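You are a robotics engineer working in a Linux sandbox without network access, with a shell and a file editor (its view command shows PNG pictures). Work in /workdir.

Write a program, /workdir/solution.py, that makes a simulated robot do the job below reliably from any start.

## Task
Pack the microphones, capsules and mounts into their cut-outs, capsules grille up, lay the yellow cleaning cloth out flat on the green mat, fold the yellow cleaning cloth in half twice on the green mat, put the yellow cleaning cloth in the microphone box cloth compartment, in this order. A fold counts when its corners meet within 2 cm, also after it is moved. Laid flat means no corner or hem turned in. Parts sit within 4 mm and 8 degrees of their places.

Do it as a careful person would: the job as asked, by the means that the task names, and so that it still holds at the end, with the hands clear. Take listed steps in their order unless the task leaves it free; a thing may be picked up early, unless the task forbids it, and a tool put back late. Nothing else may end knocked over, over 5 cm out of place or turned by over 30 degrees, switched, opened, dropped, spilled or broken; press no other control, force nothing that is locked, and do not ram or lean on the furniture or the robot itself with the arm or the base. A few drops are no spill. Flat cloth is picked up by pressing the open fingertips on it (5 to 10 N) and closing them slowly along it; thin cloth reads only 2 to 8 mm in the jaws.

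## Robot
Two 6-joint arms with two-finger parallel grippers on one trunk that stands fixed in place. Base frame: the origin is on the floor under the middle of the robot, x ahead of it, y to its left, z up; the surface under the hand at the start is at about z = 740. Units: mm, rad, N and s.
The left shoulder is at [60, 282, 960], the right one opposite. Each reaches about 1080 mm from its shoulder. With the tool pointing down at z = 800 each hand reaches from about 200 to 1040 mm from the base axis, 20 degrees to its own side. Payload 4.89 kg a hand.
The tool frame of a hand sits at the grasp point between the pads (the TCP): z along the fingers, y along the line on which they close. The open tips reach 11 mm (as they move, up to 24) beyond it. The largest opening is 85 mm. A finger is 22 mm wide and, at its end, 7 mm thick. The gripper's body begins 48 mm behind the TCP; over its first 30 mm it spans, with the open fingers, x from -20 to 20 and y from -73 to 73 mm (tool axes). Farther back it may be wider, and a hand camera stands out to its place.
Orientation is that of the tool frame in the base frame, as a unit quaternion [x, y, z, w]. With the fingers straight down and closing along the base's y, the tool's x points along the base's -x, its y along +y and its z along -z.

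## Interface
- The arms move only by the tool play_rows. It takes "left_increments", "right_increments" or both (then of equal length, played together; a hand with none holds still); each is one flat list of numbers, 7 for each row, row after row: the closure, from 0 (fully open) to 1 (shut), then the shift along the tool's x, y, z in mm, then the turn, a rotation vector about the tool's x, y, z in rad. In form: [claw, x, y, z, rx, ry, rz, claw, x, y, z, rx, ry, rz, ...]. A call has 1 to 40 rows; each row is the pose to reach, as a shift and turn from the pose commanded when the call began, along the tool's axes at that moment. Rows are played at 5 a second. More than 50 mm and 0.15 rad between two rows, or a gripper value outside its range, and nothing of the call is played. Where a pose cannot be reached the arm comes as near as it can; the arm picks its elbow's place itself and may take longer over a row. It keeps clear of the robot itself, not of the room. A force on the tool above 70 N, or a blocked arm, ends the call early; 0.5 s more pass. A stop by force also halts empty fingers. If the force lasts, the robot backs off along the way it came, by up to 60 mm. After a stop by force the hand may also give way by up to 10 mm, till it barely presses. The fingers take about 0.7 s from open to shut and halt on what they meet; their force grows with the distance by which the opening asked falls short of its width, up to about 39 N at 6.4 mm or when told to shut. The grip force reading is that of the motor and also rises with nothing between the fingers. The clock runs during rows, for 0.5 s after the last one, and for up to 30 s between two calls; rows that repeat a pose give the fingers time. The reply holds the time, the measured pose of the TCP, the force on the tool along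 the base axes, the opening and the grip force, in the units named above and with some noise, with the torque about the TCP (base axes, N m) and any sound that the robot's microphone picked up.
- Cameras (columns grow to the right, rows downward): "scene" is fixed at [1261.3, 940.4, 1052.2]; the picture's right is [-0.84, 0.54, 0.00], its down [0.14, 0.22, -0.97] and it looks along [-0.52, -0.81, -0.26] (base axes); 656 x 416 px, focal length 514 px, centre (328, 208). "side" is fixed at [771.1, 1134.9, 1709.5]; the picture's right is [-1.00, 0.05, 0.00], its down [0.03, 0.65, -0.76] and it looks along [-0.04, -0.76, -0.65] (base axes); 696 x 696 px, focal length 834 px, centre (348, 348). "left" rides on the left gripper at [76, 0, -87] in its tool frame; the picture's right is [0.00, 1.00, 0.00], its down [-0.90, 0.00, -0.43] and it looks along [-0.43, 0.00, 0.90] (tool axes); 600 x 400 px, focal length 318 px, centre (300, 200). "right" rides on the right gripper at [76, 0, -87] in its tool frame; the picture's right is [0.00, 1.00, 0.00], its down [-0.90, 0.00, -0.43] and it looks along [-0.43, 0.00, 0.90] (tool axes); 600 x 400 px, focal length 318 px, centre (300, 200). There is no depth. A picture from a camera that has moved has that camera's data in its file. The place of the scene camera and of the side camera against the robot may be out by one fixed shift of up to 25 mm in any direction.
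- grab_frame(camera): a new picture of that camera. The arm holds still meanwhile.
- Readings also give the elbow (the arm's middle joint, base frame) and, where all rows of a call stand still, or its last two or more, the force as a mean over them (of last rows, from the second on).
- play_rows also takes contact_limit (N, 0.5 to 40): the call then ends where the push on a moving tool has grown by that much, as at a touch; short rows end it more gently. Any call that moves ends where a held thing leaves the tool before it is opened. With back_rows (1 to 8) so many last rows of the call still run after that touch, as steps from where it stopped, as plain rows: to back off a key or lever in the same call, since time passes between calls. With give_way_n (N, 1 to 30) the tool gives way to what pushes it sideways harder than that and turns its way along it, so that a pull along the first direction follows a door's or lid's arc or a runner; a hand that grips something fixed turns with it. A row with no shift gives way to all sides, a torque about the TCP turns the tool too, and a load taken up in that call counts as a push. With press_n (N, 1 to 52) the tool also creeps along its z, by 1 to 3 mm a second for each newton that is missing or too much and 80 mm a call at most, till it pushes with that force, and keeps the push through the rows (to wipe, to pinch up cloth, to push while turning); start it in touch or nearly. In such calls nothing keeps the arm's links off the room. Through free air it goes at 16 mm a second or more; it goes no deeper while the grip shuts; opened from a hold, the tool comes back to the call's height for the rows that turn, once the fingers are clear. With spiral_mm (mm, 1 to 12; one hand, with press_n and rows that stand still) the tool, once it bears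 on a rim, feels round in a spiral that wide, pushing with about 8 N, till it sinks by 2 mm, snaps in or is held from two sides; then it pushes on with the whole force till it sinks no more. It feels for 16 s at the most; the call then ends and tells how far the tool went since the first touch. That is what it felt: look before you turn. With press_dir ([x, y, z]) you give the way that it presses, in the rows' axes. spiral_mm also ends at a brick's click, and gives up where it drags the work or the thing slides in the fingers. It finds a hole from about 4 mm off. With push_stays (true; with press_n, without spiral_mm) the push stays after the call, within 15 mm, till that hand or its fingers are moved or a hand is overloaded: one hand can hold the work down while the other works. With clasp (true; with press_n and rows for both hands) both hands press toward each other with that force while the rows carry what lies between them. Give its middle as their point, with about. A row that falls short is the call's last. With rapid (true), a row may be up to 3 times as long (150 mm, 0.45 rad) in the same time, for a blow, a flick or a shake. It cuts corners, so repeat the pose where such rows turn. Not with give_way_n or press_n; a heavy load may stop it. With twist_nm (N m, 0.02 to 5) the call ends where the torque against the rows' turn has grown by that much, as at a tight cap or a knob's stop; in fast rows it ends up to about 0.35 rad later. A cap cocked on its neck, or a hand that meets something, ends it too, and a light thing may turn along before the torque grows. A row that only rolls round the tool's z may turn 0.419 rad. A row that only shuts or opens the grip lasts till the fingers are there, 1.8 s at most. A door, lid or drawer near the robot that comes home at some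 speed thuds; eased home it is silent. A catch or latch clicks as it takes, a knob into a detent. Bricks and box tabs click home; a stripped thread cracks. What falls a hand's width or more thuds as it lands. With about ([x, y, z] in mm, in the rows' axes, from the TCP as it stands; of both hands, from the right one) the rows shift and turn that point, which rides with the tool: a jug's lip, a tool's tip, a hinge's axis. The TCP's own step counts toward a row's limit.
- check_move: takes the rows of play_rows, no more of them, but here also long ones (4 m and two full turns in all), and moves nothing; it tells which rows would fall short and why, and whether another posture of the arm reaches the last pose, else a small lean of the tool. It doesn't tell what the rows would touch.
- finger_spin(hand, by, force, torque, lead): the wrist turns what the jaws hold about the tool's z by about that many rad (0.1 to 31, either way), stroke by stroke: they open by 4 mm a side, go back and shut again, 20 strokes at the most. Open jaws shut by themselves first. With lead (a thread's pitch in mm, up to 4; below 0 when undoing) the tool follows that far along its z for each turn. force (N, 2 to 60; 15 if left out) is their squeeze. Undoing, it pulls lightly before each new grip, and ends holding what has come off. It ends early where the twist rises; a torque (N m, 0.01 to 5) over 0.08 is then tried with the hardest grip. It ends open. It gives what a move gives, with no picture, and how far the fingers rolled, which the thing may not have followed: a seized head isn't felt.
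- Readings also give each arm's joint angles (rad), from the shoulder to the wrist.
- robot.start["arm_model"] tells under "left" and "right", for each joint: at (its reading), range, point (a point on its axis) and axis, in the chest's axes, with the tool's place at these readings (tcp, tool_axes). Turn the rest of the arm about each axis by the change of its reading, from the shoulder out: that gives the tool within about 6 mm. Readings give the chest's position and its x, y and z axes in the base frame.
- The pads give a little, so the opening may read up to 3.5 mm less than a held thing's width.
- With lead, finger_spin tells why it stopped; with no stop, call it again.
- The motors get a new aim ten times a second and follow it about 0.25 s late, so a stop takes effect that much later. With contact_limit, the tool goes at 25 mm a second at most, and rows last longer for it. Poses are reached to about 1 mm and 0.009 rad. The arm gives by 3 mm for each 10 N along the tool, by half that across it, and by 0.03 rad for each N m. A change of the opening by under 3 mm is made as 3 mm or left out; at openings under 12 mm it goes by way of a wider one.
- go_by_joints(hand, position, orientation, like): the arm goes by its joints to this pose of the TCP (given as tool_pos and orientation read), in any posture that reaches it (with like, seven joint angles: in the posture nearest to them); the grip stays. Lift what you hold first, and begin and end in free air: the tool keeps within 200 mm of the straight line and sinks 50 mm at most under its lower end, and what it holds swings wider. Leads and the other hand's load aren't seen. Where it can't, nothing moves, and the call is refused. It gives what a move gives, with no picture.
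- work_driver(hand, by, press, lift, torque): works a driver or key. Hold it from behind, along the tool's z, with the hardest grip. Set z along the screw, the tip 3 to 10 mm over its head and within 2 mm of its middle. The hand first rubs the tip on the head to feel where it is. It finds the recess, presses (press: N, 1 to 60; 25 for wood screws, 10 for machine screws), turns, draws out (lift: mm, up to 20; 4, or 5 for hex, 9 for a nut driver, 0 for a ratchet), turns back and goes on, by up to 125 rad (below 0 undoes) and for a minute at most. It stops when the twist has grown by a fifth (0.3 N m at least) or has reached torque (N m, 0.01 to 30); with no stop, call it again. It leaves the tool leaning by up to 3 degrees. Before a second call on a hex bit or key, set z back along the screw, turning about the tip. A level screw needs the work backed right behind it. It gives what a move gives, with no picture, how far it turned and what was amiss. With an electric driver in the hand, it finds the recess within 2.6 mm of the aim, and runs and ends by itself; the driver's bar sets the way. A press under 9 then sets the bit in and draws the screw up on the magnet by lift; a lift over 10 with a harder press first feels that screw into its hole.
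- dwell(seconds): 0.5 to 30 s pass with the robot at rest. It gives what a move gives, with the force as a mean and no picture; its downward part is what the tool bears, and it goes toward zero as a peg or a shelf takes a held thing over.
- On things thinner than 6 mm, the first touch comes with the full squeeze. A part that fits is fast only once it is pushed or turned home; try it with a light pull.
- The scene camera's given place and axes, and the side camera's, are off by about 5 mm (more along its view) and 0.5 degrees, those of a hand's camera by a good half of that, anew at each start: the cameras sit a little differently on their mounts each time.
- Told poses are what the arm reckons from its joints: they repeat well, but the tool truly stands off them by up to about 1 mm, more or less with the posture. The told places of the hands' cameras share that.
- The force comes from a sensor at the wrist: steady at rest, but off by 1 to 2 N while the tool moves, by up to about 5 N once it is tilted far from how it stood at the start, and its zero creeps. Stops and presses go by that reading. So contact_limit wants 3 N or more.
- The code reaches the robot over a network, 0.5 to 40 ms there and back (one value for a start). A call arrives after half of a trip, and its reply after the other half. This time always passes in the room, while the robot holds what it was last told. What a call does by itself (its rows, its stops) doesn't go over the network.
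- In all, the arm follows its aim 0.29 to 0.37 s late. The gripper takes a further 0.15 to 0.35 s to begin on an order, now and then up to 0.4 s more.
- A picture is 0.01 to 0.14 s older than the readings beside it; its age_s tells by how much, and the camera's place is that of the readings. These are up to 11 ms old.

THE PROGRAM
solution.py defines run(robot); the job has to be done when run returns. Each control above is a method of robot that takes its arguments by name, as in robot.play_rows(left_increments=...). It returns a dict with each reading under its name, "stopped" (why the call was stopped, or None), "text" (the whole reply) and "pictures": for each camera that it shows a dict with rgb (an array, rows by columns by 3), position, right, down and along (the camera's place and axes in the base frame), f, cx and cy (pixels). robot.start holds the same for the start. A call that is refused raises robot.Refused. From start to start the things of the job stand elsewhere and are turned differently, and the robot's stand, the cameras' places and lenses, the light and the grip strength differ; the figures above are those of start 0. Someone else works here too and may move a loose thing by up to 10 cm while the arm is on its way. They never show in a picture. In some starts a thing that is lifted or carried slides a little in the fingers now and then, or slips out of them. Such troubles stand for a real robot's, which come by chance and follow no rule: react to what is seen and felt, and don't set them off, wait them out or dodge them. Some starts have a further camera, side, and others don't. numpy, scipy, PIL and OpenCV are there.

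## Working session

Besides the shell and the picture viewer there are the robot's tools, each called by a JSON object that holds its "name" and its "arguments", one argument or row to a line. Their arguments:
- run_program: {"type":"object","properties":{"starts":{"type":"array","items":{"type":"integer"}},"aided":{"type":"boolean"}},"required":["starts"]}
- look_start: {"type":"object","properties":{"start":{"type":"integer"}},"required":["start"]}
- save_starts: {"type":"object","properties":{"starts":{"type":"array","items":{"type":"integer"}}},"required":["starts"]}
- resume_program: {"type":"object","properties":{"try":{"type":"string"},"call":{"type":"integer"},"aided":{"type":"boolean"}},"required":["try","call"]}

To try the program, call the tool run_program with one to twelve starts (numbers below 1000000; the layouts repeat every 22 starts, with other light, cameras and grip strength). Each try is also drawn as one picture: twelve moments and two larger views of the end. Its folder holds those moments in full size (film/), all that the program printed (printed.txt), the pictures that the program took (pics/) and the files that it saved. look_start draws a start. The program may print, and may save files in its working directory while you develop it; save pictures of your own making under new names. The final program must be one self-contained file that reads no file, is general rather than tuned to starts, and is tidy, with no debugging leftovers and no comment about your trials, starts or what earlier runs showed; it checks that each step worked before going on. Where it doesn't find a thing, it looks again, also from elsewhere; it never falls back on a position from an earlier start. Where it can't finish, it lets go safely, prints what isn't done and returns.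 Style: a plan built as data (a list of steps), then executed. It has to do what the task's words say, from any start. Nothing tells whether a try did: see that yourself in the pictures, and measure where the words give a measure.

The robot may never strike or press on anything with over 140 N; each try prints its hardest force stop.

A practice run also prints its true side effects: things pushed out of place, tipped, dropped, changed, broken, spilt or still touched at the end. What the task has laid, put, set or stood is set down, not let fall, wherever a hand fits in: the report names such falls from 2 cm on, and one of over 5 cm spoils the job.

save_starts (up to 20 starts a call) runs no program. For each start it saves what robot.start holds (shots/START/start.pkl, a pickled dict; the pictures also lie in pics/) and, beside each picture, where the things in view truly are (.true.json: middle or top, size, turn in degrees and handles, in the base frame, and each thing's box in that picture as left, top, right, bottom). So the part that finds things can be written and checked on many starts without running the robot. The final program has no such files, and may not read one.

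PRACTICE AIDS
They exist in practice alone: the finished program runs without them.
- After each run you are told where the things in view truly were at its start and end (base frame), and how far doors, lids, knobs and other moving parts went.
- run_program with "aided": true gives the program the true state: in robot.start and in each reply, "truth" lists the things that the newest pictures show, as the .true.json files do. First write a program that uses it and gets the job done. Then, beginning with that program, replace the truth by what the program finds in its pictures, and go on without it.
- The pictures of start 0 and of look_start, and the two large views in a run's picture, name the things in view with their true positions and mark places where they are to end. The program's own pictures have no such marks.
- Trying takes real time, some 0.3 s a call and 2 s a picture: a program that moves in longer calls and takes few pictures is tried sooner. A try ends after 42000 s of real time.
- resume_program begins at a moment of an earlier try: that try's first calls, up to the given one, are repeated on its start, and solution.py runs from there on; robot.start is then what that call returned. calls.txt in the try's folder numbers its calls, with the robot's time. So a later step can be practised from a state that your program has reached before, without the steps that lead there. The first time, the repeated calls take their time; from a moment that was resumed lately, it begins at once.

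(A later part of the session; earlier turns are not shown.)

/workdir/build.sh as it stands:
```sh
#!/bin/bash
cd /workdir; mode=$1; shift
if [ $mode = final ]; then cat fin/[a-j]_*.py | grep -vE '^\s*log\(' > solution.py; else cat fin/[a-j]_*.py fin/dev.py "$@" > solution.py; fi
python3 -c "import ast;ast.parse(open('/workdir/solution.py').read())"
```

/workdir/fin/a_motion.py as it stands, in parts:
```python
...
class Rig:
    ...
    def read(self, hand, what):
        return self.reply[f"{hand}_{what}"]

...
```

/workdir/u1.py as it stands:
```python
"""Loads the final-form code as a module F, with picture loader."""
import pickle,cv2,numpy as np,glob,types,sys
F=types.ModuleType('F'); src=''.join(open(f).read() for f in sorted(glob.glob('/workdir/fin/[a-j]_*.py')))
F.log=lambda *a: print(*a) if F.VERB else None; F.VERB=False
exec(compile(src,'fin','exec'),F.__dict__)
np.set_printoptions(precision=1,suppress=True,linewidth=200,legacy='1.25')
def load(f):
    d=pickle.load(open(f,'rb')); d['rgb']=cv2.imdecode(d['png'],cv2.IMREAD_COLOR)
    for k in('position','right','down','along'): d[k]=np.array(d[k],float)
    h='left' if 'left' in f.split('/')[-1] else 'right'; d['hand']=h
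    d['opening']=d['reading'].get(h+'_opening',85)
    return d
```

```bash
cd /workdir; ls runs | tail -20; cat fin/d_cloth.py
```

```text
049_start3308
049_start3309
049_start3311
049_start3313
049_start3316
049_start3318
049_start3320
049_start3321
050_start4400
050_start4401
050_start4402
050_start4404
050_start4406
050_start4407
050_start4410
050_start4412
050_start4414
050_start4416
050_start4417
050_start4419


# ---------------------------------------------------------------- the mat and the cloth

MAT_HALF = (185.0, 200.0)         # the mat's x points away from the robot, its y to the left
SIDE = 292.0                      # of the square cloth


def find_mat(picture, around):
    """Pose of the mat and the share of its edge that the picture confirms."""
    def pattern(x, y):
        beyond = np.maximum(abs(x) - MAT_HALF[0], abs(y) - MAT_HALF[1])
        return [(beyond < 0) - 3.0 * ((beyond > 0) & (beyond < 30)), -3.0 * (beyond < 0)]

    pose = match(picture, around, 250, 0.0, ("green", "wood"), pattern, 0.2)
    if pose is None:
        return None, 0.0
    outline = np.array(rectangle((0, 0), MAT_HALF, 10, 20, (0, 0), "red"))
    fits = [fit_outline([picture], outline, pose + [0, 0, yaw], (12, 6, 3))[:2] for yaw in (0, np.pi / 2)]
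    pose, share = max(fits, key=lambda fit: fit[1])
    return pose + [0, 0, np.pi * (heading(pose[2]) @ at(pose, 0) < 0)], share


def find_front_edge(picture, mat):
    """The mat's x at which the table ends before it, or None."""
    x, y = np.meshgrid(-MAT_HALF[0] - 5 - np.arange(150.0), np.arange(-MAT_HALF[1], MAT_HALF[1], 3.0))
    pixels = project(picture, placed(mat, np.dstack([x, y, 0 * x])))
    rgb = sample(picture["rgb"].astype(np.float32), pixels)
    rows = (in_sight(picture, pixels) & (rgb[..., 1] - rgb[..., 2] < 0.19 * rgb.sum(2)))[:, :60].all(1)
    if rows.sum() < 15:
        return None
    profile = np.median(rgb[rows], axis=0)
    change = np.linalg.norm(profile[4:] - profile[:-4], axis=1)
    first = np.argmax(change > 0.5 * change.max())
    return x[0, 2 + first + change[first:first + 6].argmax()] if change.max() > 30 else None


def cloth_chart(*view):
    """A chart in which overexposed cloth has its hue again; it is known by having less blue than the mat."""
    chart = Chart(*view)
    mat = chart.shows("green")
    blue = np.median(chart.rgb[mat, 2]) if mat.sum() > 500 else 180.0
    chart.hue[(chart.rgb[..., :2].min(2) > 240) & (chart.rgb[..., 2] < 0.88 * blue)] = (0.48, 0.39, 0.13)
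    return chart


def yellow_area(picture, around, half=450.0, height=1.0):
    """The outline of the largest yellow area as points 1 mm apart, and whether all of it is in sight."""
    chart = cloth_chart(picture, np.r_[around[:2], 0.0], half, height, half / 450.0)
    found = blobs(ndimage.binary_opening(chart.shows("yellow"), iterations=2), 1500)
    ground = chart.shows("green", "wood")
    if not found or not ground.any():
        return None, False
    red, green, blue = np.moveaxis(chart.hue, 2, 0)
    pale = chart.seen & (green - blue > np.median((green - blue)[ground]) + 0.05) & (red - green < 0.8 * (green - blue))
    yellow = np.any(found, axis=0)
    mask = blobs(ndimage.binary_closing(pale & ndimage.binary_dilation(yellow, iterations=40), iterations=2) | yellow, 1)[0]
    contour = max(cv2.findContours(mask.astype(np.uint8), cv2.RETR_EXTERNAL, cv2.CHAIN_APPROX_NONE)[0], key=len)
    points = chart.point(ndimage.gaussian_filter1d(contour[::-1, 0].astype(float), 1.0, axis=0, mode="wrap"))
    way = np.r_[0, np.cumsum(np.linalg.norm(np.diff(points, axis=0), axis=1))]
    points = np.stack([np.interp(np.arange(way[-1]), way, axis) for axis in points.T], 1)
    return points, not (mask & ~ndimage.binary_erosion(chart.seen, iterations=3)).any()


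def dark_lines(picture, outline):
    """The area of the dark lines well within the outline, as at a wrinkle or at the hem of a layer that has fallen back."""
    chart = Chart(picture, np.r_[outline.mean(0)[:2], 0.0], 170.0, outline[0, 2] - TABLE, 1.0)
    inside = cv2.fillPoly(np.zeros(chart.seen.shape, np.uint8), [np.int32(chart.cell(outline).round())], 1)
    light = cv2.GaussianBlur(np.log(chart.rgb.sum(2) + 10), (0, 0), 1.3)
    dark = cv2.morphologyEx(light, cv2.MORPH_BLACKHAT, np.ones((11, 11), np.uint8)) > 0.06
    return (dark & (ndimage.distance_transform_edt(inside) > 12)).sum()


def bare_table(picture, mat, box):
    """A chart round the mat, and its cells on which nothing but the box stands."""
    chart = Chart(picture, mat, 760.0, 0.0, 2.0)
    wood, light, warmth = chart.shows("wood"), chart.rgb.sum(2), cv2.blur(chart.hue[..., 0] - chart.hue[..., 2], (3, 3))
    beside = wood & (clearance(chart.points, box, BOX_HALF) < 100)
    bare = wood & (light > 0.5 * np.median(light[beside])) & (warmth > 0.7 * np.median(warmth[beside]))
    bare |= clearance(chart.points, mat, MAT_HALF) < 8
    solid = placed(box, [(x * BOX_HALF[0], y * BOX_HALF[1], z) for x in (-1, 1) for y in (-1, 1) for z in (0, RIM + 8)])
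    hull = cv2.convexHull(chart.cell(on_level(picture, project(picture, solid), TABLE)).round().astype(np.int32))
    hidden = cv2.fillConvexPoly(np.zeros(bare.shape, np.uint8), hull, 1)
    return chart, bare & ~chart.shows("yellow") | ndimage.binary_dilation(hidden, iterations=4)


Corner = namedtuple("Corner", "point out angle gap hems lengths")


def straight_run(points):
    """A point on, the direction of and the length of the straight line with which these points begin."""
    best = None
    for count in range(20, len(points), 4):
        part = points[5:count]
        middle = part.mean(0)
        along = np.linalg.svd(part - middle, full_matrices=False)[2][0]
        if best and abs((part - middle) @ np.cross(UP, along)).max() > 1.5 + 0.012 * count:
            break
        if count <= 40:
            line = middle, along * np.sign(along @ (part[-1] - part[0]))
        best = (*line, float(count))
    return best


def corners_of(outline):
    """The outline's tips; `gap` tells by how much a tip falls short of the point where its two sides meet."""
    before, after = np.roll(outline, 16, 0) - outline, np.roll(outline, -16, 0) - outline
    bend = np.pi - np.arctan2(np.cross(after, before)[:, 2], (after * before).sum(1)) % (2 * np.pi)
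    corners = []
    for index in np.flatnonzero((bend > 0.6) & (bend == ndimage.maximum_filter1d(bend, 25, mode="wrap"))):
        ahead = np.roll(outline, -index, 0)
        (first, one, long_one), (second, other, long_other) = (straight_run(way[:330]) for way in (ahead, ahead[::-1]))
        meet = first + one * np.cross(second - first, other)[2] / max(np.cross(one, other)[2], 0.2)
        out = unit(np.cross(other - one, UP)) * -1.0
        gap = (meet - ahead[0]) @ out
        point = meet if np.linalg.norm(meet - ahead[0]) < 5 else ahead[0]
        corners.append(Corner(point, out, np.arccos(np.clip(one @ other, -1, 1)), gap, (one, other), (long_one, long_other)))
    return corners


def edge_point(path, distance, sense):
    """The first point of the outline, walked in this sense, that lies so far from its beginning, as a tip that is no corner."""
    index = int(np.argmax(np.linalg.norm(path - path[0], axis=1) > distance))
    along = sense * unit(path[(index + 15) % len(path)] - path[index - 15])
    return Corner(path[index], np.cross(along, UP), np.pi, 0.0, (along, -along), (0.0, 0.0))


def trueness(corner):
    """From 0 to 1: how much the tip looks like a corner of the cloth itself."""
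    square = np.exp(-((corner.angle - np.pi / 2) / 0.3) ** 2)
    sharp = np.exp(-(max(corner.gap - 2.0, 0.0) / 3.0) ** 2)
    return square * sharp * np.sqrt(np.minimum(corner.lengths, 80).sum() / 160)


def tip_of(outline, corner):
    """The middle of the outline's outermost part at this corner, and its width; a corner that is turned in has a wide one."""
    axes = np.array([corner.out, np.cross(UP, corner.out), UP])
    depth, across, level = axes @ outline.T
    across = across[depth > depth.max() - 7]
    return np.array([depth.max(), (across.min() + across.max()) / 2, level[0]]) @ axes, np.ptp(across)


def area_of(outline):
    return abs(np.cross(outline - outline[0], np.roll(outline, 1, 0) - outline[0])[:, 2].sum()) / 2


def quadrangle(outline, mat):
    """Corners where the sides of an open or folded cloth meet: near right, far right, far left and near left."""
    flat = within(mat, outline)[:, :2]
    rough = cv2.boxPoints(cv2.minAreaRect(np.float32(flat)))
    rough = rough[np.argsort([angle_of(point - rough.mean(0)) for point in rough])]
    lines = []
    for start, end in zip(np.roll(rough, 1, 0), rough):
        length = np.linalg.norm(end - start)
        along, off = ((flat - start) @ axis for axis in (unit(end - start), unit(end - start)[::-1] * [-1, 1]))
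        near = flat[(abs(along - length / 2) < length / 2 - 15) & (abs(off) < 45)]
        dx, dy, x, y = cv2.fitLine(np.float32(near if len(near) > 10 else [start, end]), cv2.DIST_HUBER, 1.5, 0.01, 0.01).ravel()
        lines.append(np.cross([x, y, 1.0], [x + dx, y + dy, 1.0]))
    meets = np.cross(lines, np.roll(lines, -1, 0))
    points = placed(mat, np.c_[meets[:, :2] / meets[:, 2:], np.zeros(4)])
    corners = []
    for point, *others in zip(points, np.roll(points, -1, 0), np.roll(points, 1, 0)):
        hems = [unit(other - point) for other in others]
        out = -unit(hems[0] + hems[1])
        corners.append(Corner(point, out, np.arccos(hems[0] @ hems[1]), -((outline - point) @ out).max(),
                              hems, [np.linalg.norm(other - point) for other in others]))
    return corners
```

```bash
cd /workdir; diff <(cat fin/[a-j]_*.py) runs/050_start4400/solution.py | head -150; cat q6.py q7.py | head -70
```

```text
142c142
<                  ([elbow + inward / 2], 100.0), ([elbow + inward], 108.0), (inward + np.linspace(elbow, 0 * elbow, 7)[1:], 90.0)]
---
>                  (np.array([elbow + inward / 2]), 100.0), (inward + np.linspace(elbow, 0 * elbow, 7), 90.0)]
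731,739d730
< def dark_lines(picture, outline):
<     """The area of the dark lines well within the outline, as at a wrinkle or at the hem of a layer that has fallen back."""
<     chart = Chart(picture, np.r_[outline.mean(0)[:2], 0.0], 170.0, outline[0, 2] - TABLE, 1.0)
<     inside = cv2.fillPoly(np.zeros(chart.seen.shape, np.uint8), [np.int32(chart.cell(outline).round())], 1)
<     light = cv2.GaussianBlur(np.log(chart.rgb.sum(2) + 10), (0, 0), 1.3)
<     dark = cv2.morphologyEx(light, cv2.MORPH_BLACKHAT, np.ones((11, 11), np.uint8)) > 0.06
<     return (dark & (ndimage.distance_transform_edt(inside) > 12)).sum()
< 
< 
854c845
<         self.box = self.mat = self.edge = self.cloth = self.last_picture = self.last_outline = None
---
>         self.box = self.mat = self.edge = self.cloth = self.last_outline = None
1011c1002
<                 self.last_picture, self.last_outline = picture, outline
---
>                 self.last_outline = outline
1828d1818
< OVERHANGS = (27.5, 33.0, 30.0)    # by which the cloth juts over the table's edge, try by try
1857d1846
<     rejected = 0              # the folds that were found wanting; with each, small flaws count for less
1865c1854
<         """Looks whether the folded cloth has this length, its width and full corners, and whether it lies smooth."""
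---
>         """Looks whether the folded cloth has this length, and its width and full corners."""
1868,1871c1857,1858
<         log("MEASURED", excess, [round(corner.gap, 1) for corner in square], dark_lines(self.scene.last_picture, self.scene.last_outline))
<         if (excess.max() > 9 or excess.min() < -12 or max(corner.gap for corner in square) > min(9 + self.rejected, 12)
<                 or dark_lines(self.scene.last_picture, self.scene.last_outline) > 200 * (1 + self.rejected)):
<             self.rejected += 1
---
>         log("MEASURED", excess, [round(corner.gap, 1) for corner in square])
>         if excess.max() > 9 or excess.min() < -12 or max(corner.gap for corner in square) > 12:
1979c1966
<         """Raises the jutting cloth on the lower fingers and shuts the upper ones on it; backs out again unless they hold all of it."""
---
>         """Raises the jutting cloth on the lower fingers and shuts the upper ones on it; tells whether they hold enough."""
1981,1987c1968,1972
<         if not (self.move_toes(poses, hands, (2, -45, 78.0), hold=1) or self.move_toes(poses, hands, *rising, step=8)):
<             self.shut(hands)
<             log("EDGE", [(hand, self.rig.read(hand, "opening"), self.rig.read(hand, "grip_force")) for hand in hands])
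<             if all(self.holds(hand, least) for hand in hands) and not ("left" in hands and self.layer_hangs(poses)):
<                 return True
<         self.back_out(poses, hands)
<         return False
---
>         if self.move_toes(poses, hands, (2, -45, 78.0), hold=1) or self.move_toes(poses, hands, *rising, step=8):
>             return False
>         self.shut(hands)
>         log("EDGE", [(hand, self.rig.read(hand, "opening"), self.rig.read(hand, "grip_force")) for hand in hands])
>         return all(self.holds(hand, least) for hand in hands)
1992,2001d1976
<     def layer_hangs(self, poses):
<         """Lifts the cloth a little, and looks whether a loose corner stays behind on the table's edge, under the left fingers."""
<         scene = self.scene
<         self.bring({hand: [(own[3][0] + 4 * self.mat_axis() + UP * 15, own[3][1])] for hand, own in poses.items()})
<         picture, y = scene.picture("left"), within(scene.mat, poses["left"][3][0])[1]
<         face = placed(scene.mat, [[(scene.edge - 4, y + aside, z) for aside in range(-16, 3, 2)] for z in range(-12, 0, 2)])
<         rgb = sample(np.float32(picture["rgb"]), project(picture, face))
<         log("HANGS", np.percentile((rgb[..., 1] - rgb[..., 2]) / (rgb.sum(2) + 10), [10, 75, 95]).round(2).tolist())
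<         return np.mean(rgb[..., 1] - rgb[..., 2] > 0.2 * (rgb.sum(2) + 10)) > 0.25
< 
2003c1978,1981
<         return self.take(poses, HANDS, TWO_LAYERS)
---
>         taken = self.take(poses, HANDS, TWO_LAYERS)
>         if not taken:
>             self.back_out(poses, HANDS)
>         return taken
2008,2010c1986,1990
<             if any(self.take(poses, ["left"], FOUR_LAYERS) for _ in range(3)):
<                 return True
<             self.back_out(poses, ["right"])
---
>             for _ in range(3):
>                 if self.take(poses, ["left"], FOUR_LAYERS) and not self.layer_hangs(poses):
>                     return True
>                 self.back_out(poses, ["left"])
>         self.back_out(poses, ["right"])
2012a1993,2001
>     def layer_hangs(self, poses):
>         """Lifts the cloth a little, and looks whether a layer of it stays behind under the left fingers."""
>         scene = self.scene
>         self.bring({hand: [(own[3][0] + 4 * self.mat_axis() + UP * 15, own[3][1])] for hand, own in poses.items()})
>         under = poses["left"][3][0] - 7 * self.mat_axis() - 8 * self.mat_axis(1)
>         hue = Chart(scene.picture("left"), np.r_[under[:2], scene.mat[2]], 5.0, -10.0, 1.0).hue
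>         log("HANGS", np.percentile(hue[..., 1] - hue[..., 2], [10, 60, 90]).round(2).tolist())
>         return np.mean(hue[..., 1] - hue[..., 2] > 0.21) > 0.3
> 
2014c2003
<         """Brings the hands down before the table's edge and takes the cloth in this way; raises them again unless that works."""
---
>         """Brings the hands down before the table's edge and takes the cloth in this way; lets go again unless that works."""
2039c2028
<         for overhang in OVERHANGS:
---
>         for overhang in (25.0, 31.0, 28.0):
2081c2070
<         for overhang in OVERHANGS:
---
>         for overhang in (27.5, 31.0, 25.0):
2189a2179,2294
> 
> 
> import pickle, time, traceback
> np.set_printoptions(precision=1, suppress=True, linewidth=200, legacy='1.25')
> _LOG = open("log.txt", "w")
> def log(*a):
>     print(*a, file=_LOG, flush=True)
> class DevRobot:
>     def __init__(s, robot):
>         s.r = robot; s.start = dict(robot.start); s.start.setdefault('arm_model', {'left': {'point': [[60, 420, 0]]}, 'right': {'point': [[60, -420, 0]]}}); s.Refused = robot.Refused; s.n = 0; s.truth = robot.start.get("truth"); s.t = 0; s.last = robot.start; s.calls = 0
>     def __getattr__(s, name):
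>         f = getattr(s.r, name)
>         def g(**kw):
>             r = f(**kw); s.calls += 1
>             if r.get("truth"): s.truth = r["truth"]
>             if "time" in r:
>                 rows = max([len(v) // 7 for k, v in kw.items() if k.endswith("_increments")] or [0])
>                 if r["time"] - s.t < rows / 5 and not r["stopped"]: log("EARLY", r["text"].replace("\n", " | ")[:1500])
>                 s.t = r["time"]; s.last = r
>                 hs = [h for h in HANDS if h + "_increments" in kw]
>                 log(f"  #{s.calls} t={s.t} n={max([len(kw[h+'_increments'])//7 for h in hs] or [0])}", *[f"{h[0]} {r[h+'_tool_pos']} F{r[h+'_force']} o{r[h+'_opening']} g{r[h+'_grip_force']}" for h in hs], *([r["stopped"][:150]] if r["stopped"] else []), *[f"{k}: {v}" for k, v in r.items() if "sound" in k or "short" in k or "heard" in k])
>             if name == "grab_frame":
>                 s.n += 1
>                 p = r["pictures"][kw["camera"]]
>                 d = {k: v for k, v in p.items() if k != "rgb"}
>                 d.update(png=cv2.imencode(".png", p["rgb"])[1], truth=r.get("truth"), reading={k: v for k, v in s.last.items() if k not in ("pictures", "text", "truth")}, call=s.calls)
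>                 pickle.dump(d, open(f"p{s.n:03d}_{kw['camera']}.pkl", "wb"))
>                 c = s.thing("yellow cleaning cloth")
>                 log(f"  #{s.calls} pic p{s.n:03d} {kw['camera']}", *([np.array(c[0]["own_corners"]).astype(int).tolist(), c[0]["lies_open"], c[0]["top_z"]] if c and r.get("truth") else []))
>             return r
>         return g
>     def thing(s, name):
>         return [x for x in (s.truth or []) if x["name"] == name]
> WALL = [1e9]
> def truth(scene):
>     T=scene.rig.robot.thing('yellow cleaning cloth')
>     return (within(scene.mat,np.array(T[0]['own_corners'],float)),T[0]['lies_open'],T[0]['top_z']-740) if T else (np.zeros((4,3)),0,0)
> def stage(scene,name,outline=None):
>     c,o,z=truth(scene)
>     d=dict(name=name,pic=scene.rig.robot.n,t=scene.rig.robot.t,true=c.round().tolist(),open=o,top=z,spread=float(np.linalg.norm(c[:,None,:2]-c[:,:2],axis=2).max().round()),spread3=float(np.linalg.norm(c[:,None]-c,axis=2).max().round()))
>     if outline is not None:
>         q=quadrangle(outline,scene.mat); d.update(area=round(area_of(outline)/292**2,3),quad=[within(scene.mat,k.point)[:2].round().tolist() for k in q],gaps=[round(k.gap,1) for k in q])
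>     log('STAGE',d)
from m2 import *
from q1 import stages
for d in sorted(glob.glob('runs/050*')):
    mat=mat_of(d); print(d[-4:],[s['area'] for s in stages(d) if s['name']=='look'])
    for s in stages(d):
        if s['name']=='look' and s['area']>.975:
            p=load(f"{d}/p{s['pic']:03d}_left.pkl"); o,_=F.yellow_area(p,F.placed(mat,np.r_[np.mean(s['quad'],0),0])); q=F.quadrangle(o,mat)
            tips=np.array([F.tip_of(o,c)[0] for c in q]); T=np.array(s['true']); T=T[[np.linalg.norm(T[:,:2]-c,axis=1).argmin() for c in np.array(s['quad'])]]
            print('   ',s['pic'],s['area'],s['open'],'gap',[round(g) for g in s['gaps']],'side',np.linalg.norm(tips-np.roll(tips,1,0),axis=1).min().round(),'ang',round(max(abs(c.angle-np.pi/2) for c in q),2),'y',np.mean(s['quad'][:2],0)[1],'x',np.abs(s['quad']).max(0),'z',T[:,2].astype(int).tolist(),'tside',np.linalg.norm(T-np.roll(T,1,0),axis=1).min().round())
from m2 import *
from q1 import stages
for d,k in (('runs/050_start4401',24),('runs/050_start4410',23),('runs/050_start4416',22)):
    mat=mat_of(d); s=[s for s in stages(d) if s['pic']==k][0]
    p=load(f"{d}/p{k:03d}_left.pkl"); o,_=F.yellow_area(p,F.placed(mat,np.r_[np.mean(s['quad'],0),0])); q=F.quadrangle(o,mat)
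    print(s['quad'],s['true']); print([F.within(mat,c.point).round().tolist() for c in q]); print([F.within(mat,F.tip_of(o,c)[0]).round().tolist() for c in q],[c.out.round(3).tolist() for c in q])
```

```bash
cd /workdir; cat fin/i_fold.py fin/j_plan.py; cat fake7.py
```

```text
# ---------------------------------------------------------------- folding and stowing

RIDGE, TWO_LAYERS, FOUR_LAYERS = 1.2, 1.2, 2.15       # the least openings of fingers that hold these
HALF = 148.5                      # the width of the halved cloth, with its rounded crease
CREASE = -189.0                   # the mat's y at which the first crease is to lie
OVERHANGS = (27.5, 33.0, 30.0)    # by which the cloth juts over the table's edge, try by try
SCOOP = -0.85                     # the hands' tilt at the table's edge
OVER_EDGE = (-40, 60, 78.0)       # steps of the lower fingers: high before the table's edge,
BEFORE_EDGE = (-40, -45, 78.0)    # and low enough to pass under the jutting cloth
STAND = 110.0                     # the plate that bears the arms reaches so far ahead of them

# A point of the fingertips' course. The hand's body is tipped by `tilt` toward `line`, the direction of the closing line.
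Station = namedtuple("Station", "point line tilt opening", defaults=[0.0])


def length_of(corners):
    near_right, far_right, far_left, near_left = corners
    return np.linalg.norm(far_right + far_left - near_right - near_left) / 2


def on_toe(toe, axes, opening):
    """The pose of a tilted hand in which the pad of its lower finger ends at this point."""
    return toe + axes[:, 1] * np.sign(axes[2, 1]) * opening / 2 + axes[:, 2] * shortening(opening), axes, opening


class Folder(ClothHands):
    """Folds the cloth and stows it.

    A pinch from above takes the top layer alone. So it serves for the first fold only;
    after that the cloth is slid a little over the table's edge and taken there by its faces.
    It is carried to the box by the side with its four corners, so that these stay together.
    """

    corners = None            # of the folded cloth as it was last seen, near right first
    rejected = 0              # the folds that were found wanting; with each, small flaws count for less

    def look(self, oblong):
        square = quadrangle(self.scene.see_cloth(*((360.0, 3.0, np.pi / 2) if oblong else (300.0, 5.0))), self.scene.mat)
        self.corners = np.array([corner.point for corner in square])
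        return square

    def check_fold(self, length):
        """Looks whether the folded cloth has this length, its width and full corners, and whether it lies smooth."""
        square = self.look(length > HALF)
        excess = np.array([corner.lengths[0] for corner in square]) - [length, HALF, length, HALF]
        log("MEASURED", excess, [round(corner.gap, 1) for corner in square], dark_lines(self.scene.last_picture, self.scene.last_outline))
        if (excess.max() > 9 or excess.min() < -12 or max(corner.gap for corner in square) > min(9 + self.rejected, 12)
                or dark_lines(self.scene.last_picture, self.scene.last_outline) > 200 * (1 + self.rejected)):
            self.rejected += 1
            raise Halt("the cloth's sides and corners do not meet as they should")

    def fold_once(self):
        """Pinches up the middle line, so that both halves hang down together, and draws them down on their side."""
        scene, way = self.scene, self.mat_axis(-1)
        corners = [corner.point for corner in quadrangle(scene.last_outline, scene.mat)]
        right, left = (corners[0] + corners[1]) / 2, (corners[2] + corners[3]) / 2
        middle = scene.on_mat(max(self.front() + 140, -20), CREASE + 15, 2 * LAYER + 0.7)
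        along, length = unit(left - right), length_of(corners) / 2 - 20
        line = angle_of(along) + np.pi / 2
        twist, inward = wrap(angle_of(way) - line), {"left": -along, "right": along}
        allowance = -0.8 * LAYER * heading(line)          # the upper half has the longer way round the crease
        spots = {"left": left - along * 17 + allowance, "right": right + along * 17 + allowance}

        def courses(tips):
            ends = {hand: middle + turn(UP * twist) @ at(tip - (left + right) / 2 - 1.5 * inward[hand], 0) for hand, tip in tips.items()}
            return {hand: descent(end, way, length, self.run_up(ends, way, length)) for hand, end in ends.items()}

        grips = self.plan({hand: [Hold(spot, line, 40.0)] for hand, spot in spots.items()}, twist, courses(spots))
        if grips is None:
            raise Halt("the hands can't reach the line of the fold")
        ways = courses({hand: grip.tip for hand, grip in grips.items()})
        tops = {hand: course[0] + UP * 15 for hand, course in ways.items()}
        if not (self.pinch(grips, 1, 0.0, RIDGE) and self.hoist(grips, tops, tops["left"][2] - TABLE, 28.0) and self.carry(grips, ways, 25.0)):
            raise Halt("the hands lost the cloth")
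        self.sweep(grips, {hand: course[-1] for hand, course in ways.items()}, 36.0)
        scene.cloth = middle - 60 * way
        self.check_fold(2 * HALF)

    def poses_along(self, courses):
        """For each hand the poses at its stations, all with one lean, which is as small as its reach allows; or None."""
        options = {hand: [] for hand in courses}
        for (hand, course), side, lean in itertools.product(courses.items(), (1, -1), np.arange(-0.6, 0.71, 0.05)):
            arm = self.arms[hand]
            poses = [(point, tilted(tool_down(line + side * np.pi / 2, side * lean), heading(line), tilt), opening)
                     for point, line, tilt, opening in course]
            rolls = np.array([arm.posture(*pose[:2])[1] for pose in poses])
            if all(arm.reaches(*pose[:2], 3.0) for pose in poses) and abs(np.diff(rolls)).max() < 2.0:
                if room_at_box(self.scene.box, np.concatenate([arm.body(*pose) for pose in poses])) > 0:
                    options[hand].append((lean ** 2 + 0.01 * abs(rolls).max(), poses))
        for choice in sorted(itertools.product(*options.values()), key=lambda choice: sum(cost for cost, _ in choice)):
            poses = {hand: option[1] for hand, option in zip(options, choice)}
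            if self.rig.gap(poses) > 4:
                log("POSES", [round(cost ** 0.5, 2) for cost, _ in choice])
                return poses
        return None

    def slide(self, courses):
        """Presses the open fingertips on the cloth at the first of their stations, and slides it along the others."""
        rig = self.rig
        poses = self.poses_along({hand: [course[0]._replace(point=course[0].point + UP * 68)] + course for hand, course in courses.items()})
        if poses is None:
            raise Halt("the hands can't reach the folded cloth")
        must(rig.move(**{hand: [self.raised(hand), over] + [self.low(hand, at(spot, TABLE + rise), axes, opening) for rise in (25, 12, 4, 4)]
                         for hand, (over, (spot, axes, opening), *_) in poses.items()}))
        rig.play({hand: [(self.arms[hand].tip + spot - own[1][0], axes, opening) for spot, axes, opening in own[1:2] * 7 + own[1:] + own[-1:] * 2]
                  for hand, own in poses.items()}, press_n=6)
        rig.move(step=15, **{hand: [(self.arms[hand].tip + UP * rise,) for rise in (10, 70)] for hand in poses})

    def slide_to_edge(self, length, overhang):
        """Slides the cloth of this length till it juts so far over the table's edge."""
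        scene = self.scene
        goal = scene.on_mat(scene.edge - overhang + length, CREASE + HALF / 2)
        for attempt in range(5):
            near_right, far_right, far_left, near_left = self.corners
            if abs(np.linalg.norm(far_left - far_right) - HALF) > 14 or not -overhang < length_of(self.corners) - length < 10:
                break
            far, axis = (far_right + far_left) / 2, unit(far_right + far_left - near_right - near_left)
            twist = wrap(scene.mat[2] - angle_of(axis))
            log("SLIDE", (within(scene.mat, far) - within(scene.mat, goal))[:2], round(np.degrees(twist), 1))
            if (abs(within(scene.mat, far) - within(scene.mat, goal))[:2] < [4 + attempt, 6 + attempt]).all() and abs(twist) < 0.05:
                return
            offsets = {hand: corner - far - axis * (length - overhang - 42) + np.cross(UP, axis) * inset + UP * 12
                       for hand, corner, inset in (("left", far_left, -20), ("right", far_right, 20))}
            count = 3 + int(np.linalg.norm(goal - far) / 14 + 8 * abs(twist))
            self.slide({hand: [Station(point, scene.mat[2], 0.0, 40.0) for point in np.linspace(far + offset, goal + turn(UP * twist) @ offset, count)]
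                        for hand, offset in offsets.items()})
            scene.cloth = goal - self.mat_axis() * length / 2
            self.look(length > 1.5 * HALF)
        raise Halt("the cloth does not slide to the table's edge as it is")

    def turn_round(self):
        """Turns the folded cloth to the left on the mat, so that its four corners come to the near side."""
        scene, (near_right, far_right, far_left, near_left) = self.scene, self.corners
        start, goal = self.corners.mean(0), scene.on_mat(scene.edge + 115, CREASE + HALF / 2 + 15)
        twist = wrap(scene.mat[2] + np.pi / 2 - angle_of(far_right + far_left - near_right - near_left))
        lines = angle_of(far_left - near_right) + np.linspace(0, twist, 24)
        self.slide({"left": [Station(middle + 10 * heading(line) + UP * 12, line, 0.0, FULL_OPEN)
                             for middle, line in zip(np.linspace(start, goal, 24), lines)]})
        scene.cloth = goal
        self.check_fold(HALF)

    def scoop(self, y):
        """The stations at which a hand comes down before the table's edge, reaches under the jutting cloth and holds it."""
        scene = self.scene
        return [Station(scene.on_mat(scene.edge + x, y, z), scene.mat[2], SCOOP, opening)
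                for x, z, opening in ((-20, 85, 70.0), (-20, -15, 70.0), (22, -15, 70.0), (-6, 4, 0.0))]

    def move_toes(self, poses, hands, *steps, step=12, hold=0):
        """Moves the lower fingers' ends through the steps (ahead, up, opening), measured from where they are to hold the cloth."""
        ahead, ways = self.mat_axis(), {}
        for hand in hands:
            toe, axes, _ = poses[hand][3]
            ways[hand] = [on_toe(toe + ahead * (x - 11 * abs(axes[:, 0] @ ahead)) + UP * z, axes, opening) for x, z, opening in steps]
        return self.rig.move(step=step, hold=hold, **ways)

    def take(self, poses, hands, least):
        """Raises the jutting cloth on the lower fingers and shuts the upper ones on it; backs out again unless they hold all of it."""
        rising = [(2, -32, 70.0), (-7, -20, 62.0), (-8, -8, 48.0)] + [(0, 0, opening) for opening in (36, 28, 20, 13, GATHERED)]
        if not (self.move_toes(poses, hands, (2, -45, 78.0), hold=1) or self.move_toes(poses, hands, *rising, step=8)):
            self.shut(hands)
            log("EDGE", [(hand, self.rig.read(hand, "opening"), self.rig.read(hand, "grip_force")) for hand in hands])
            if all(self.holds(hand, least) for hand in hands) and not ("left" in hands and self.layer_hangs(poses)):
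                return True
        self.back_out(poses, hands)
        return False

    def back_out(self, poses, hands):
        self.move_toes(poses, hands, (0, 0, 36.0), (-24, -6, 60.0), (-40, -20, 70.0), BEFORE_EDGE)

    def layer_hangs(self, poses):
        """Lifts the cloth a little, and looks whether a loose corner stays behind on the table's edge, under the left fingers."""
        scene = self.scene
        self.bring({hand: [(own[3][0] + 4 * self.mat_axis() + UP * 15, own[3][1])] for hand, own in poses.items()})
        picture, y = scene.picture("left"), within(scene.mat, poses["left"][3][0])[1]
        face = placed(scene.mat, [[(scene.edge - 4, y + aside, z) for aside in range(-16, 3, 2)] for z in range(-12, 0, 2)])
        rgb = sample(np.float32(picture["rgb"]), project(picture, face))
        log("HANGS", np.percentile((rgb[..., 1] - rgb[..., 2]) / (rgb.sum(2) + 10), [10, 75, 95]).round(2).tolist())
        return np.mean(rgb[..., 1] - rgb[..., 2] > 0.2 * (rgb.sum(2) + 10)) > 0.25

    def take_halved(self, poses):
        return self.take(poses, HANDS, TWO_LAYERS)

    def take_quartered(self, poses):
        """Four layers droop far, so the right hand goes first; by lifting the crease it lifts the loose corners for the left one."""
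        if self.take(poses, ["right"], FOUR_LAYERS):
            if any(self.take(poses, ["left"], FOUR_LAYERS) for _ in range(3)):
                return True
            self.back_out(poses, ["right"])
        return False

    def take_at_edge(self, poses, take):
        """Brings the hands down before the table's edge and takes the cloth in this way; raises them again unless that works."""
        must(self.rig.move(**{hand: [self.raised(hand)] for hand in HANDS}) or self.move_toes(poses, HANDS, OVER_EDGE, BEFORE_EDGE, step=45))
        if take(poses):
            return True
        self.move_toes(poses, HANDS, OVER_EDGE)
        return False

    def bring(self, poses):
        if not self.follow(poses, 23.0):
            raise Halt("the hands lost the cloth")

    def release(self, way, opening):
        """Opens the upper fingers and draws the hands off the cloth's end, this way."""
        ways = {}
        for hand, arm in self.arms.items():
            tip = on_toe(arm.tip + UP, arm.axes, opening)[0]
            ways[hand] = [(tip, None, opening)] + [(tip + way * out + UP * rise,) for out, rise in ((20, 4), (30, 22), (30, 60))]
        self.rig.move(step=10, **ways)

    def fold_again(self):
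        """Takes the halved cloth by its near end and brings that over to its far end."""
        scene, corners = self.scene, self.corners
        if scene.on_mat(scene.edge - 120, CREASE)[0] < self.arms["left"].base[0] + STAND:
            raise Hopeless("the robot's stand leaves the hands no room at the table's edge")
        lengths = {"left": np.linalg.norm(corners[2] - corners[3]), "right": np.linalg.norm(corners[1] - corners[0])}
        for overhang in OVERHANGS:
            self.slide_to_edge(length_of(corners), overhang)
            near_right, far_right, far_left, near_left = within(scene.mat, self.corners)
            sides = {"left": (near_left[1] - 12, far_left - [0, 11, 0]), "right": (near_right[1] + 12, far_right + [0, 13, 0])}
            poses = next(filter(None, (self.poses_along({hand: self.flip(*side, lengths[hand], tilt) for hand, side in sides.items()})
                                       for tilt in (0.5, 0.42, 0.35, 0.2))), None)
            if poses is None:
                raise Halt("the hands can't reach under the cloth")
            if self.take_at_edge(poses, self.take_halved):
                self.bring({hand: own[4:7] for hand, own in poses.items()})
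                shift = self.drift()
                self.bring({hand: [(tip + share * shift, axes) for share, (tip, axes, _) in zip(
                    (0.5, 0.8, 1.0), own[7:9] + [self.low(hand, at(own[9][0], TABLE + 5.5), own[9][1])])] for hand, own in poses.items()})
                self.release(self.mat_axis(), 16.0)
                scene.cloth = self.corners[1:3].mean(0) - self.mat_axis() * HALF / 2
                return self.check_fold(HALF)
            self.look(True)
        raise Halt("the hands do not get both layers")

    def drift(self):
        """By how much the cloth has shifted as it was taken; seen at its far end, half way through the flip."""
        scene, most = self.scene, 16
        chart = cloth_chart(scene.picture("left"), np.r_[self.corners[2, :2], scene.mat[2]], 90.0, 3.0, 1.0)
        before = cv2.fillPoly(np.zeros_like(chart.seen, np.float32), [np.int32(chart.cell(scene.last_outline).round())], 1.0)
        now = np.float32(chart.shows("yellow")) - chart.shows("green")
        shift = most - np.array(cv2.minMaxLoc(cv2.matchTemplate(before, now[most:-most, most:-most], cv2.TM_CCORR))[3])
        log("DRIFT", shift)
        return turn(UP * scene.mat[2]) @ at(shift * (abs(shift) > (3, 4)) * (abs(shift) < most), 0)

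    def flip(self, y, far, length, tilt):
        """The stations that bring the near end of a side of this length, taken at this y, to its far end; the last is for letting go."""
        scene, start = self.scene, self.scene.edge - 5.5
        end = 2 * far[0] - length - start - 5
        hinge, radius = (start + end) / 2 + 6, (end - start) / 2 - 8
        arc = [(hinge - radius * np.cos(angle), radius * np.sin(angle), angle / np.pi, leaning)
               for angle, leaning in ((0.39, -0.6), (1.03, -0.3), (1.57, 0.0), (2.1, tilt / 2), (2.65, tilt))]
        return self.scoop(y) + [Station(scene.on_mat(x, y + share * (far[1] - y), z), scene.mat[2], leaning)
                                for x, z, share, leaning in arc + [(end, 14, 1.0, tilt), (end + 24, 36, 1.0, tilt)]]

    def stow(self):
        """Takes the folded cloth by the side with its corners, lets it hang and draws it into the compartment."""
        scene, length = self.scene, length_of(self.corners)
        for overhang in OVERHANGS:
            self.slide_to_edge(length, overhang)
            scene.inspect()
            ways = [heading(scene.box[2] + quarter * np.pi / 2) for quarter in range(4)]
            costs = [abs(wrap(angle_of(way) - scene.mat[2] - np.pi - 0.7)) + more for way, more in zip(ways, (0.0, 0.9, 0.0, 0.6))]
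            plans = ((ways[index], self.poses_along(self.into_box(ways[index], tilt)))
                     for tilts in ((0.52, 0.42), (0.3, 0.62)) for index in np.argsort(costs) for tilt in tilts)
            way, poses = next((plan for plan in plans if plan[1]), (None, None))
            if poses is None:
                raise Halt("the hands can't bring the cloth to the box")
            log("STOW", round(np.degrees(wrap(angle_of(way) - scene.mat[2] - np.pi))), round(np.degrees(angle_of(way) - scene.box[2])) % 360, round(poses["left"][-1][1][2, 1], 2))
            if self.take_at_edge(poses, self.take_quartered):
                scene.cloth = at(compartment_of(scene.box), TABLE)
                self.bring({hand: own[4:-1] for hand, own in poses.items()})
                self.release(way, 36.0)
                return self.check_stowed()
            self.look(False)
        raise Halt("the hands do not get all layers")

    def into_box(self, way, tilt):
        """For each hand the stations from the table's edge into the compartment, leading this way; the last is for letting go."""
        scene, ahead, corners = self.scene, self.scene.mat[2], within(self.scene.mat, self.corners)
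        length, twist = corners[1:3, 0].mean() - scene.edge + 3, wrap(angle_of(way) - ahead - np.pi)
        y, half = (corners[3, 1] + corners[0, 1]) / 2, (corners[3, 1] - corners[0, 1]) / 2 - 15
        end = placed(scene.box, [0, COMPARTMENT + 6, FLOOR + 14]) + way * (length - HALF / 2 - 4)
        above, *down = descent(end, way, length, 85)
        swing = np.linspace(scene.on_mat(scene.edge + 100, y, length + 25), above + UP * 25, 5)
        middle = [Station(scene.on_mat(scene.edge + 20, y, 50), ahead, -0.6)]
        middle += [Station(point, ahead + share * twist, -tilt) for point, share in zip(swing, np.linspace(0, 1, 5))]
        middle += [Station(point, ahead + twist, -tilt) for point in down]
        middle += [Station(end + way * 14 + UP * 14, ahead + twist, -tilt, 36.0)]
        return {hand: self.scoop(y + side * half) + [station._replace(point=station.point + side * half * heading(station.line + np.pi / 2))
                                                     for station in middle] for hand, side in zip(HANDS, (1, -1))}

    def check_stowed(self):
        """Looks whether the cloth lies within the compartment and is still as small as it was folded."""
        for attempt in range(3):
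            picture = self.scene.inspect(attempt)
            compartment = compartment_of(self.scene.box)
            outline, whole = yellow_area(picture, compartment, height=FLOOR + 6)
            if outline is not None and whole:
                size = cv2.minAreaRect(np.float32(outline[:, :2]))[1]
                log("STOWED", np.array(size), round(clearance(outline, compartment, COMPARTMENT_HALF).max(), 1), round(area_of(outline) / HALF ** 2, 2))
                if clearance(outline, compartment, COMPARTMENT_HALF).max() < 4 and HALF - 25 < min(size) and max(size) < HALF + 13:
                    return
        raise Halt("the cloth does not lie folded in its compartment")


# ---------------------------------------------------------------- the plan

Step = namedtuple("Step", "name action tries back_to", defaults=[3, None])       # after a failure, work goes on at `back_to` or here


def make_plan(scene, packer, flattener, folder):
    packing = [Step(f"pack {kind} {number}", partial(packer.pack, kind, index))
               for kind in ("microphone", "capsule", "mount") for number, index in ((1, 1), (2, 0))]
    flatten = "lay the cloth out flat"
    return [
        Step("find the box", scene.locate_box),
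        *packing,
        Step("check the packed parts", packer.check, 3, packing[0].name),
        Step("find the mat", scene.locate_mat),
        Step("slide the box off the mat", packer.park_box),
        Step("find the table's edge", scene.locate_edge),
        Step(flatten, flattener.flatten, 6),
        Step("fold the cloth in half", folder.fold_once, 8, flatten),
        Step("fold it in half again", folder.fold_again, 6, flatten),
        Step("turn its corners to the front", folder.turn_round, 6, flatten),
        Step("put it in its compartment", folder.stow, 6, flatten),
        Step("check the packed parts again", packer.check, 1),
    ]


def execute(plan, failures, recover):
    """Does the steps in their order, going back where one fails; returns those that are left undone."""
    names, tries, index = [step.name for step in plan], [step.tries for step in plan], 0
    while index < len(plan) and all(tries):
        step = plan[index]
        try:
            log("STEP", step.name)
            step.action()
            index += 1
        except failures as reason:
            print(f"{step.name}: {reason}")
            log("FAILED", step.name, reason)
            tries[index] = 0 if isinstance(reason, Hopeless) else tries[index] - 1
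            if tries[index]:
                index = names.index(step.back_to or step.name)
            with suppress(*failures):
                recover()
    return names[index:]


def run(robot):
    scene = Scene(robot)
    packer, flattener, folder = Packer(scene), Flattener(scene), Folder(scene)

    def let_go():
        if scene.edge is None:
            for hand in HANDS:
                packer.let_go(hand, max(scene.arms[hand].opening, 36.0))
        else:
            folder.set_down()

    tidying = [Step("slide the box back", packer.return_box),
               Step("clear the hands", lambda: scene.go("left", *scene.rest_pose("left")))]
    failures = (Halt, robot.Refused, ValueError, IndexError, cv2.error)       # the last three from shapes that can't be fitted
    undone = [name for plan in (make_plan(scene, packer, flattener, folder), tidying) for name in execute(plan, failures, let_go)]
    print("Not done: " + "; ".join(undone) if undone else "All steps are done.")
"""Dry run of the final-form program on a painted world."""
from fake2 import *
import time,re
from multiprocessing import Pool
def one(n):
    f=Fake2(int(n)); d=f'/tmp/f{n}'; os.makedirs(d,exist_ok=True); os.chdir(d); os.environ['W']='2.9'
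    G={}; exec(compile(open('/workdir/solution.py').read(),'/workdir/solution.py','exec'),G); S,P,F,D=(G[k] for k in('Scene','Packer','Flattener','Folder'))
    def lb(j): j.box=f.box.copy(); j.errors['left']=np.zeros(6)
    def insp(j,a=0): f.box=j.box; return j.look('left',j.box,340)
    S.locate_box=lb; S.calibrate=lambda j,h:j.errors.setdefault(h,np.zeros(6)); S.inspect=insp; S.track_box=lambda j,p:True; P.pack=lambda j,a,b:None; P.check=lambda j:None; D.check_stowed=lambda j:None
    c=np.array(layout(n)['yellow cleaning cloth'][0]['own_corners'],float); heap=cv2.convexHull(np.float32(dv.within(f.mat,np.r_[c,[c[:3].mean(0)+[60,-10,0]]])[:,:2]))[:,0].astype(float)
    see=S.see_cloth; k=[0]; x0=-110 if n==15 else -170; y0=-184
    def ear(i):
        s=square(x0,y0,294,294); p=s[i]; return np.array([*s[:i],p+.1*(s[i-1]-p),p+.1*(s[(i+1)%4]-p),*s[i+1:]])
    polys=[heap,np.array([(x0+230,-205),(x0+260,-60),(x0+200,190),(x0+60,30)],float),ear(2),ear(0),ear(1),square(x0,y0,294,294),square(max(x0+140,-20)-150,-190,299,149),square(-239,-189,299,149),square(-89,-189,149,149),square(-173,-174,149,149),square(-240,-189,143,149)]
    def see2(j,*a):
        f.poly=polys[min(k[0],10)]; k[0]+=1; return see(j,*a)
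    S.see_cloth=see2
    pr=f.play_rows
    def pr2(**kw):
        st=None
        if kw.get('contact_limit')==3: kw['left_increments']=kw['left_increments'][:7*13]; st='touch'
        return dict(pr(**kw),stopped=st,left_grip_force=20,right_grip_force=20)
    f.play_rows=pr2; t=time.time()
    G['MOST_FAILURES']=1; G['run'](f); L=[]; out=[]
    for l in L:
        m=re.match(r'(SPREAD \S+ \S+|DRAW|FETCH \w+|POSES.*|STOW .*|edge.*|LOST.*|MEET.*|FAILED.*|Trace.*|  File.*|\w*Error.*|parking.*)',l)
        if m: out.append(m[1].replace('SPREAD ','S').replace('DRAPE True','D'))
    return f'{n} t={f.t:.0f} cpu={time.time()-t:.0f} '+'; '.join(out)[:600]
if __name__=='__main__':
    with Pool(2) as p:
        for r in p.imap(one,[int(a) for a in sys.argv[1:]] or range(22)): print(r,flush=True)
```

```bash
cd /workdir; cat m2.py; python3 q7.py
```

```text
"""top views with true corners: m2.py cols half start:pic ..."""
from u1 import *
import re
def mat_of(d):
    from lay import layout; from t7 import matpose
    return matpose(layout(int(d.split('start')[1])%22))
def top(d,k,half=170,centre=None,scale=None,level=3.):
    p=load(glob.glob(f'{d}/p{int(k):03d}_*.pkl')[0]); mat=mat_of(d)
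    T=[t for t in p['truth'] if t['name']=='yellow cleaning cloth'][0]
    c=np.array(T['centre'] if centre is None else F.placed(mat,[*centre,0]))
    ch=F.Chart(p,np.r_[c[:2],mat[2]],half,level,scale or half/220)
    return p,ch,T
if __name__=='__main__':
    cols=int(sys.argv[1]); half=float(sys.argv[2]); ims=[]
    for a in sys.argv[3:]:
        s,k=a.split(':'); d=glob.glob(f'runs/0[45]?_start{s}')[-1]
        p,ch,T=top(d,k,half); im=np.uint8(ch.rgb[...,::-1]).copy()
        for i,c in enumerate(T['own_corners']):
            q=ch.cell(np.array(c,float)).round().astype(int); cv2.circle(im,tuple(map(int,q)),2,(0,0,255),-1); cv2.putText(im,f'{i}',tuple(map(int,q+[3,-3])),0,.4,(255,0,0),1)
        cv2.putText(im,a,(5,20),0,.6,(255,255,255),2); ims.append(im)
    while len(ims)%cols: ims.append(0*ims[0])
    cv2.imwrite('v/a.jpg',np.vstack([np.hstack(ims[i:i+cols]) for i in range(0,len(ims),cols)]),[1,90])
[[-162.0, -196.0], [134.0, -182.0], [118.0, 117.0], [-173.0, 103.0]] [[-171.0, 100.0, 1.0], [-157.0, -192.0, 5.0], [136.0, -175.0, 1.0], [117.0, 115.0, 1.0]]
[[-161.0, -193.0, 0.0], [112.0, -183.0, 0.0], [116.0, 118.0, 0.0], [-170.0, 105.0, 0.0]]
[[-156.0, -189.0, 1.0], [111.0, -180.0, 1.0], [116.0, 119.0, 1.0], [-166.0, 103.0, 1.0]] [[-0.999, -0.032, -0.0], [0.011, -1.0, -0.0], [1.0, 0.016, -0.0], [-0.038, 0.999, -0.0]]
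[[-156.0, -194.0], [141.0, -170.0], [115.0, 125.0], [-181.0, 103.0]] [[-176.0, 103.0, 1.0], [-147.0, -187.0, 9.0], [142.0, -164.0, 1.0], [114.0, 124.0, 1.0]]
[[-149.0, -193.0, 0.0], [115.0, -170.0, 0.0], [121.0, 123.0, 0.0], [-174.0, 99.0, 0.0]]
[[-141.0, -188.0, 1.0], [115.0, -169.0, 1.0], [118.0, 121.0, 1.0], [-171.0, 97.0, 1.0]] [[-0.996, -0.086, -0.0], [0.033, -0.999, -0.0], [1.0, 0.031, -0.0], [-0.084, 0.996, -0.0]]
[[-161.0, -195.0], [134.0, -186.0], [124.0, 112.0], [-170.0, 99.0]] [[122.0, 104.0, 1.0], [-167.0, 90.0, 10.0], [-155.0, -195.0, 1.0], [132.0, -188.0, 2.0]]
[[-161.0, -196.0, 0.0], [114.0, -189.0, 0.0], [118.0, 112.0, 0.0], [-169.0, 100.0, 0.0]]
[[-153.0, -196.0, 1.0], [114.0, -190.0, 1.0], [117.0, 107.0, 1.0], [-163.0, 94.0, 1.0]] [[-1.0, -0.025, -0.0], [0.005, -1.0, -0.0], [1.0, 0.013, -0.0], [-0.033, 0.999, -0.0]]
```

```bash
cd /workdir; python3 - <<'E'
import re
for f in ('fake6.py','fake7.py'):
    s=open(f).read()
    if 'layer_hangs' not in s:
        s=s.replace("    see=S.see_cloth;","    lh=D.layer_hangs; D.layer_hangs=lambda j,p:lh(j,p) and False\n    see=S.see_cloth;")
        open(f,'w').write(s)
E
./build.sh dev; (OMP_NUM_THREADS=1 timeout 570 python3 fake6.py > /tmp/fake6.out 2>&1 &) ; sleep 1; echo started
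```

```text
started
```

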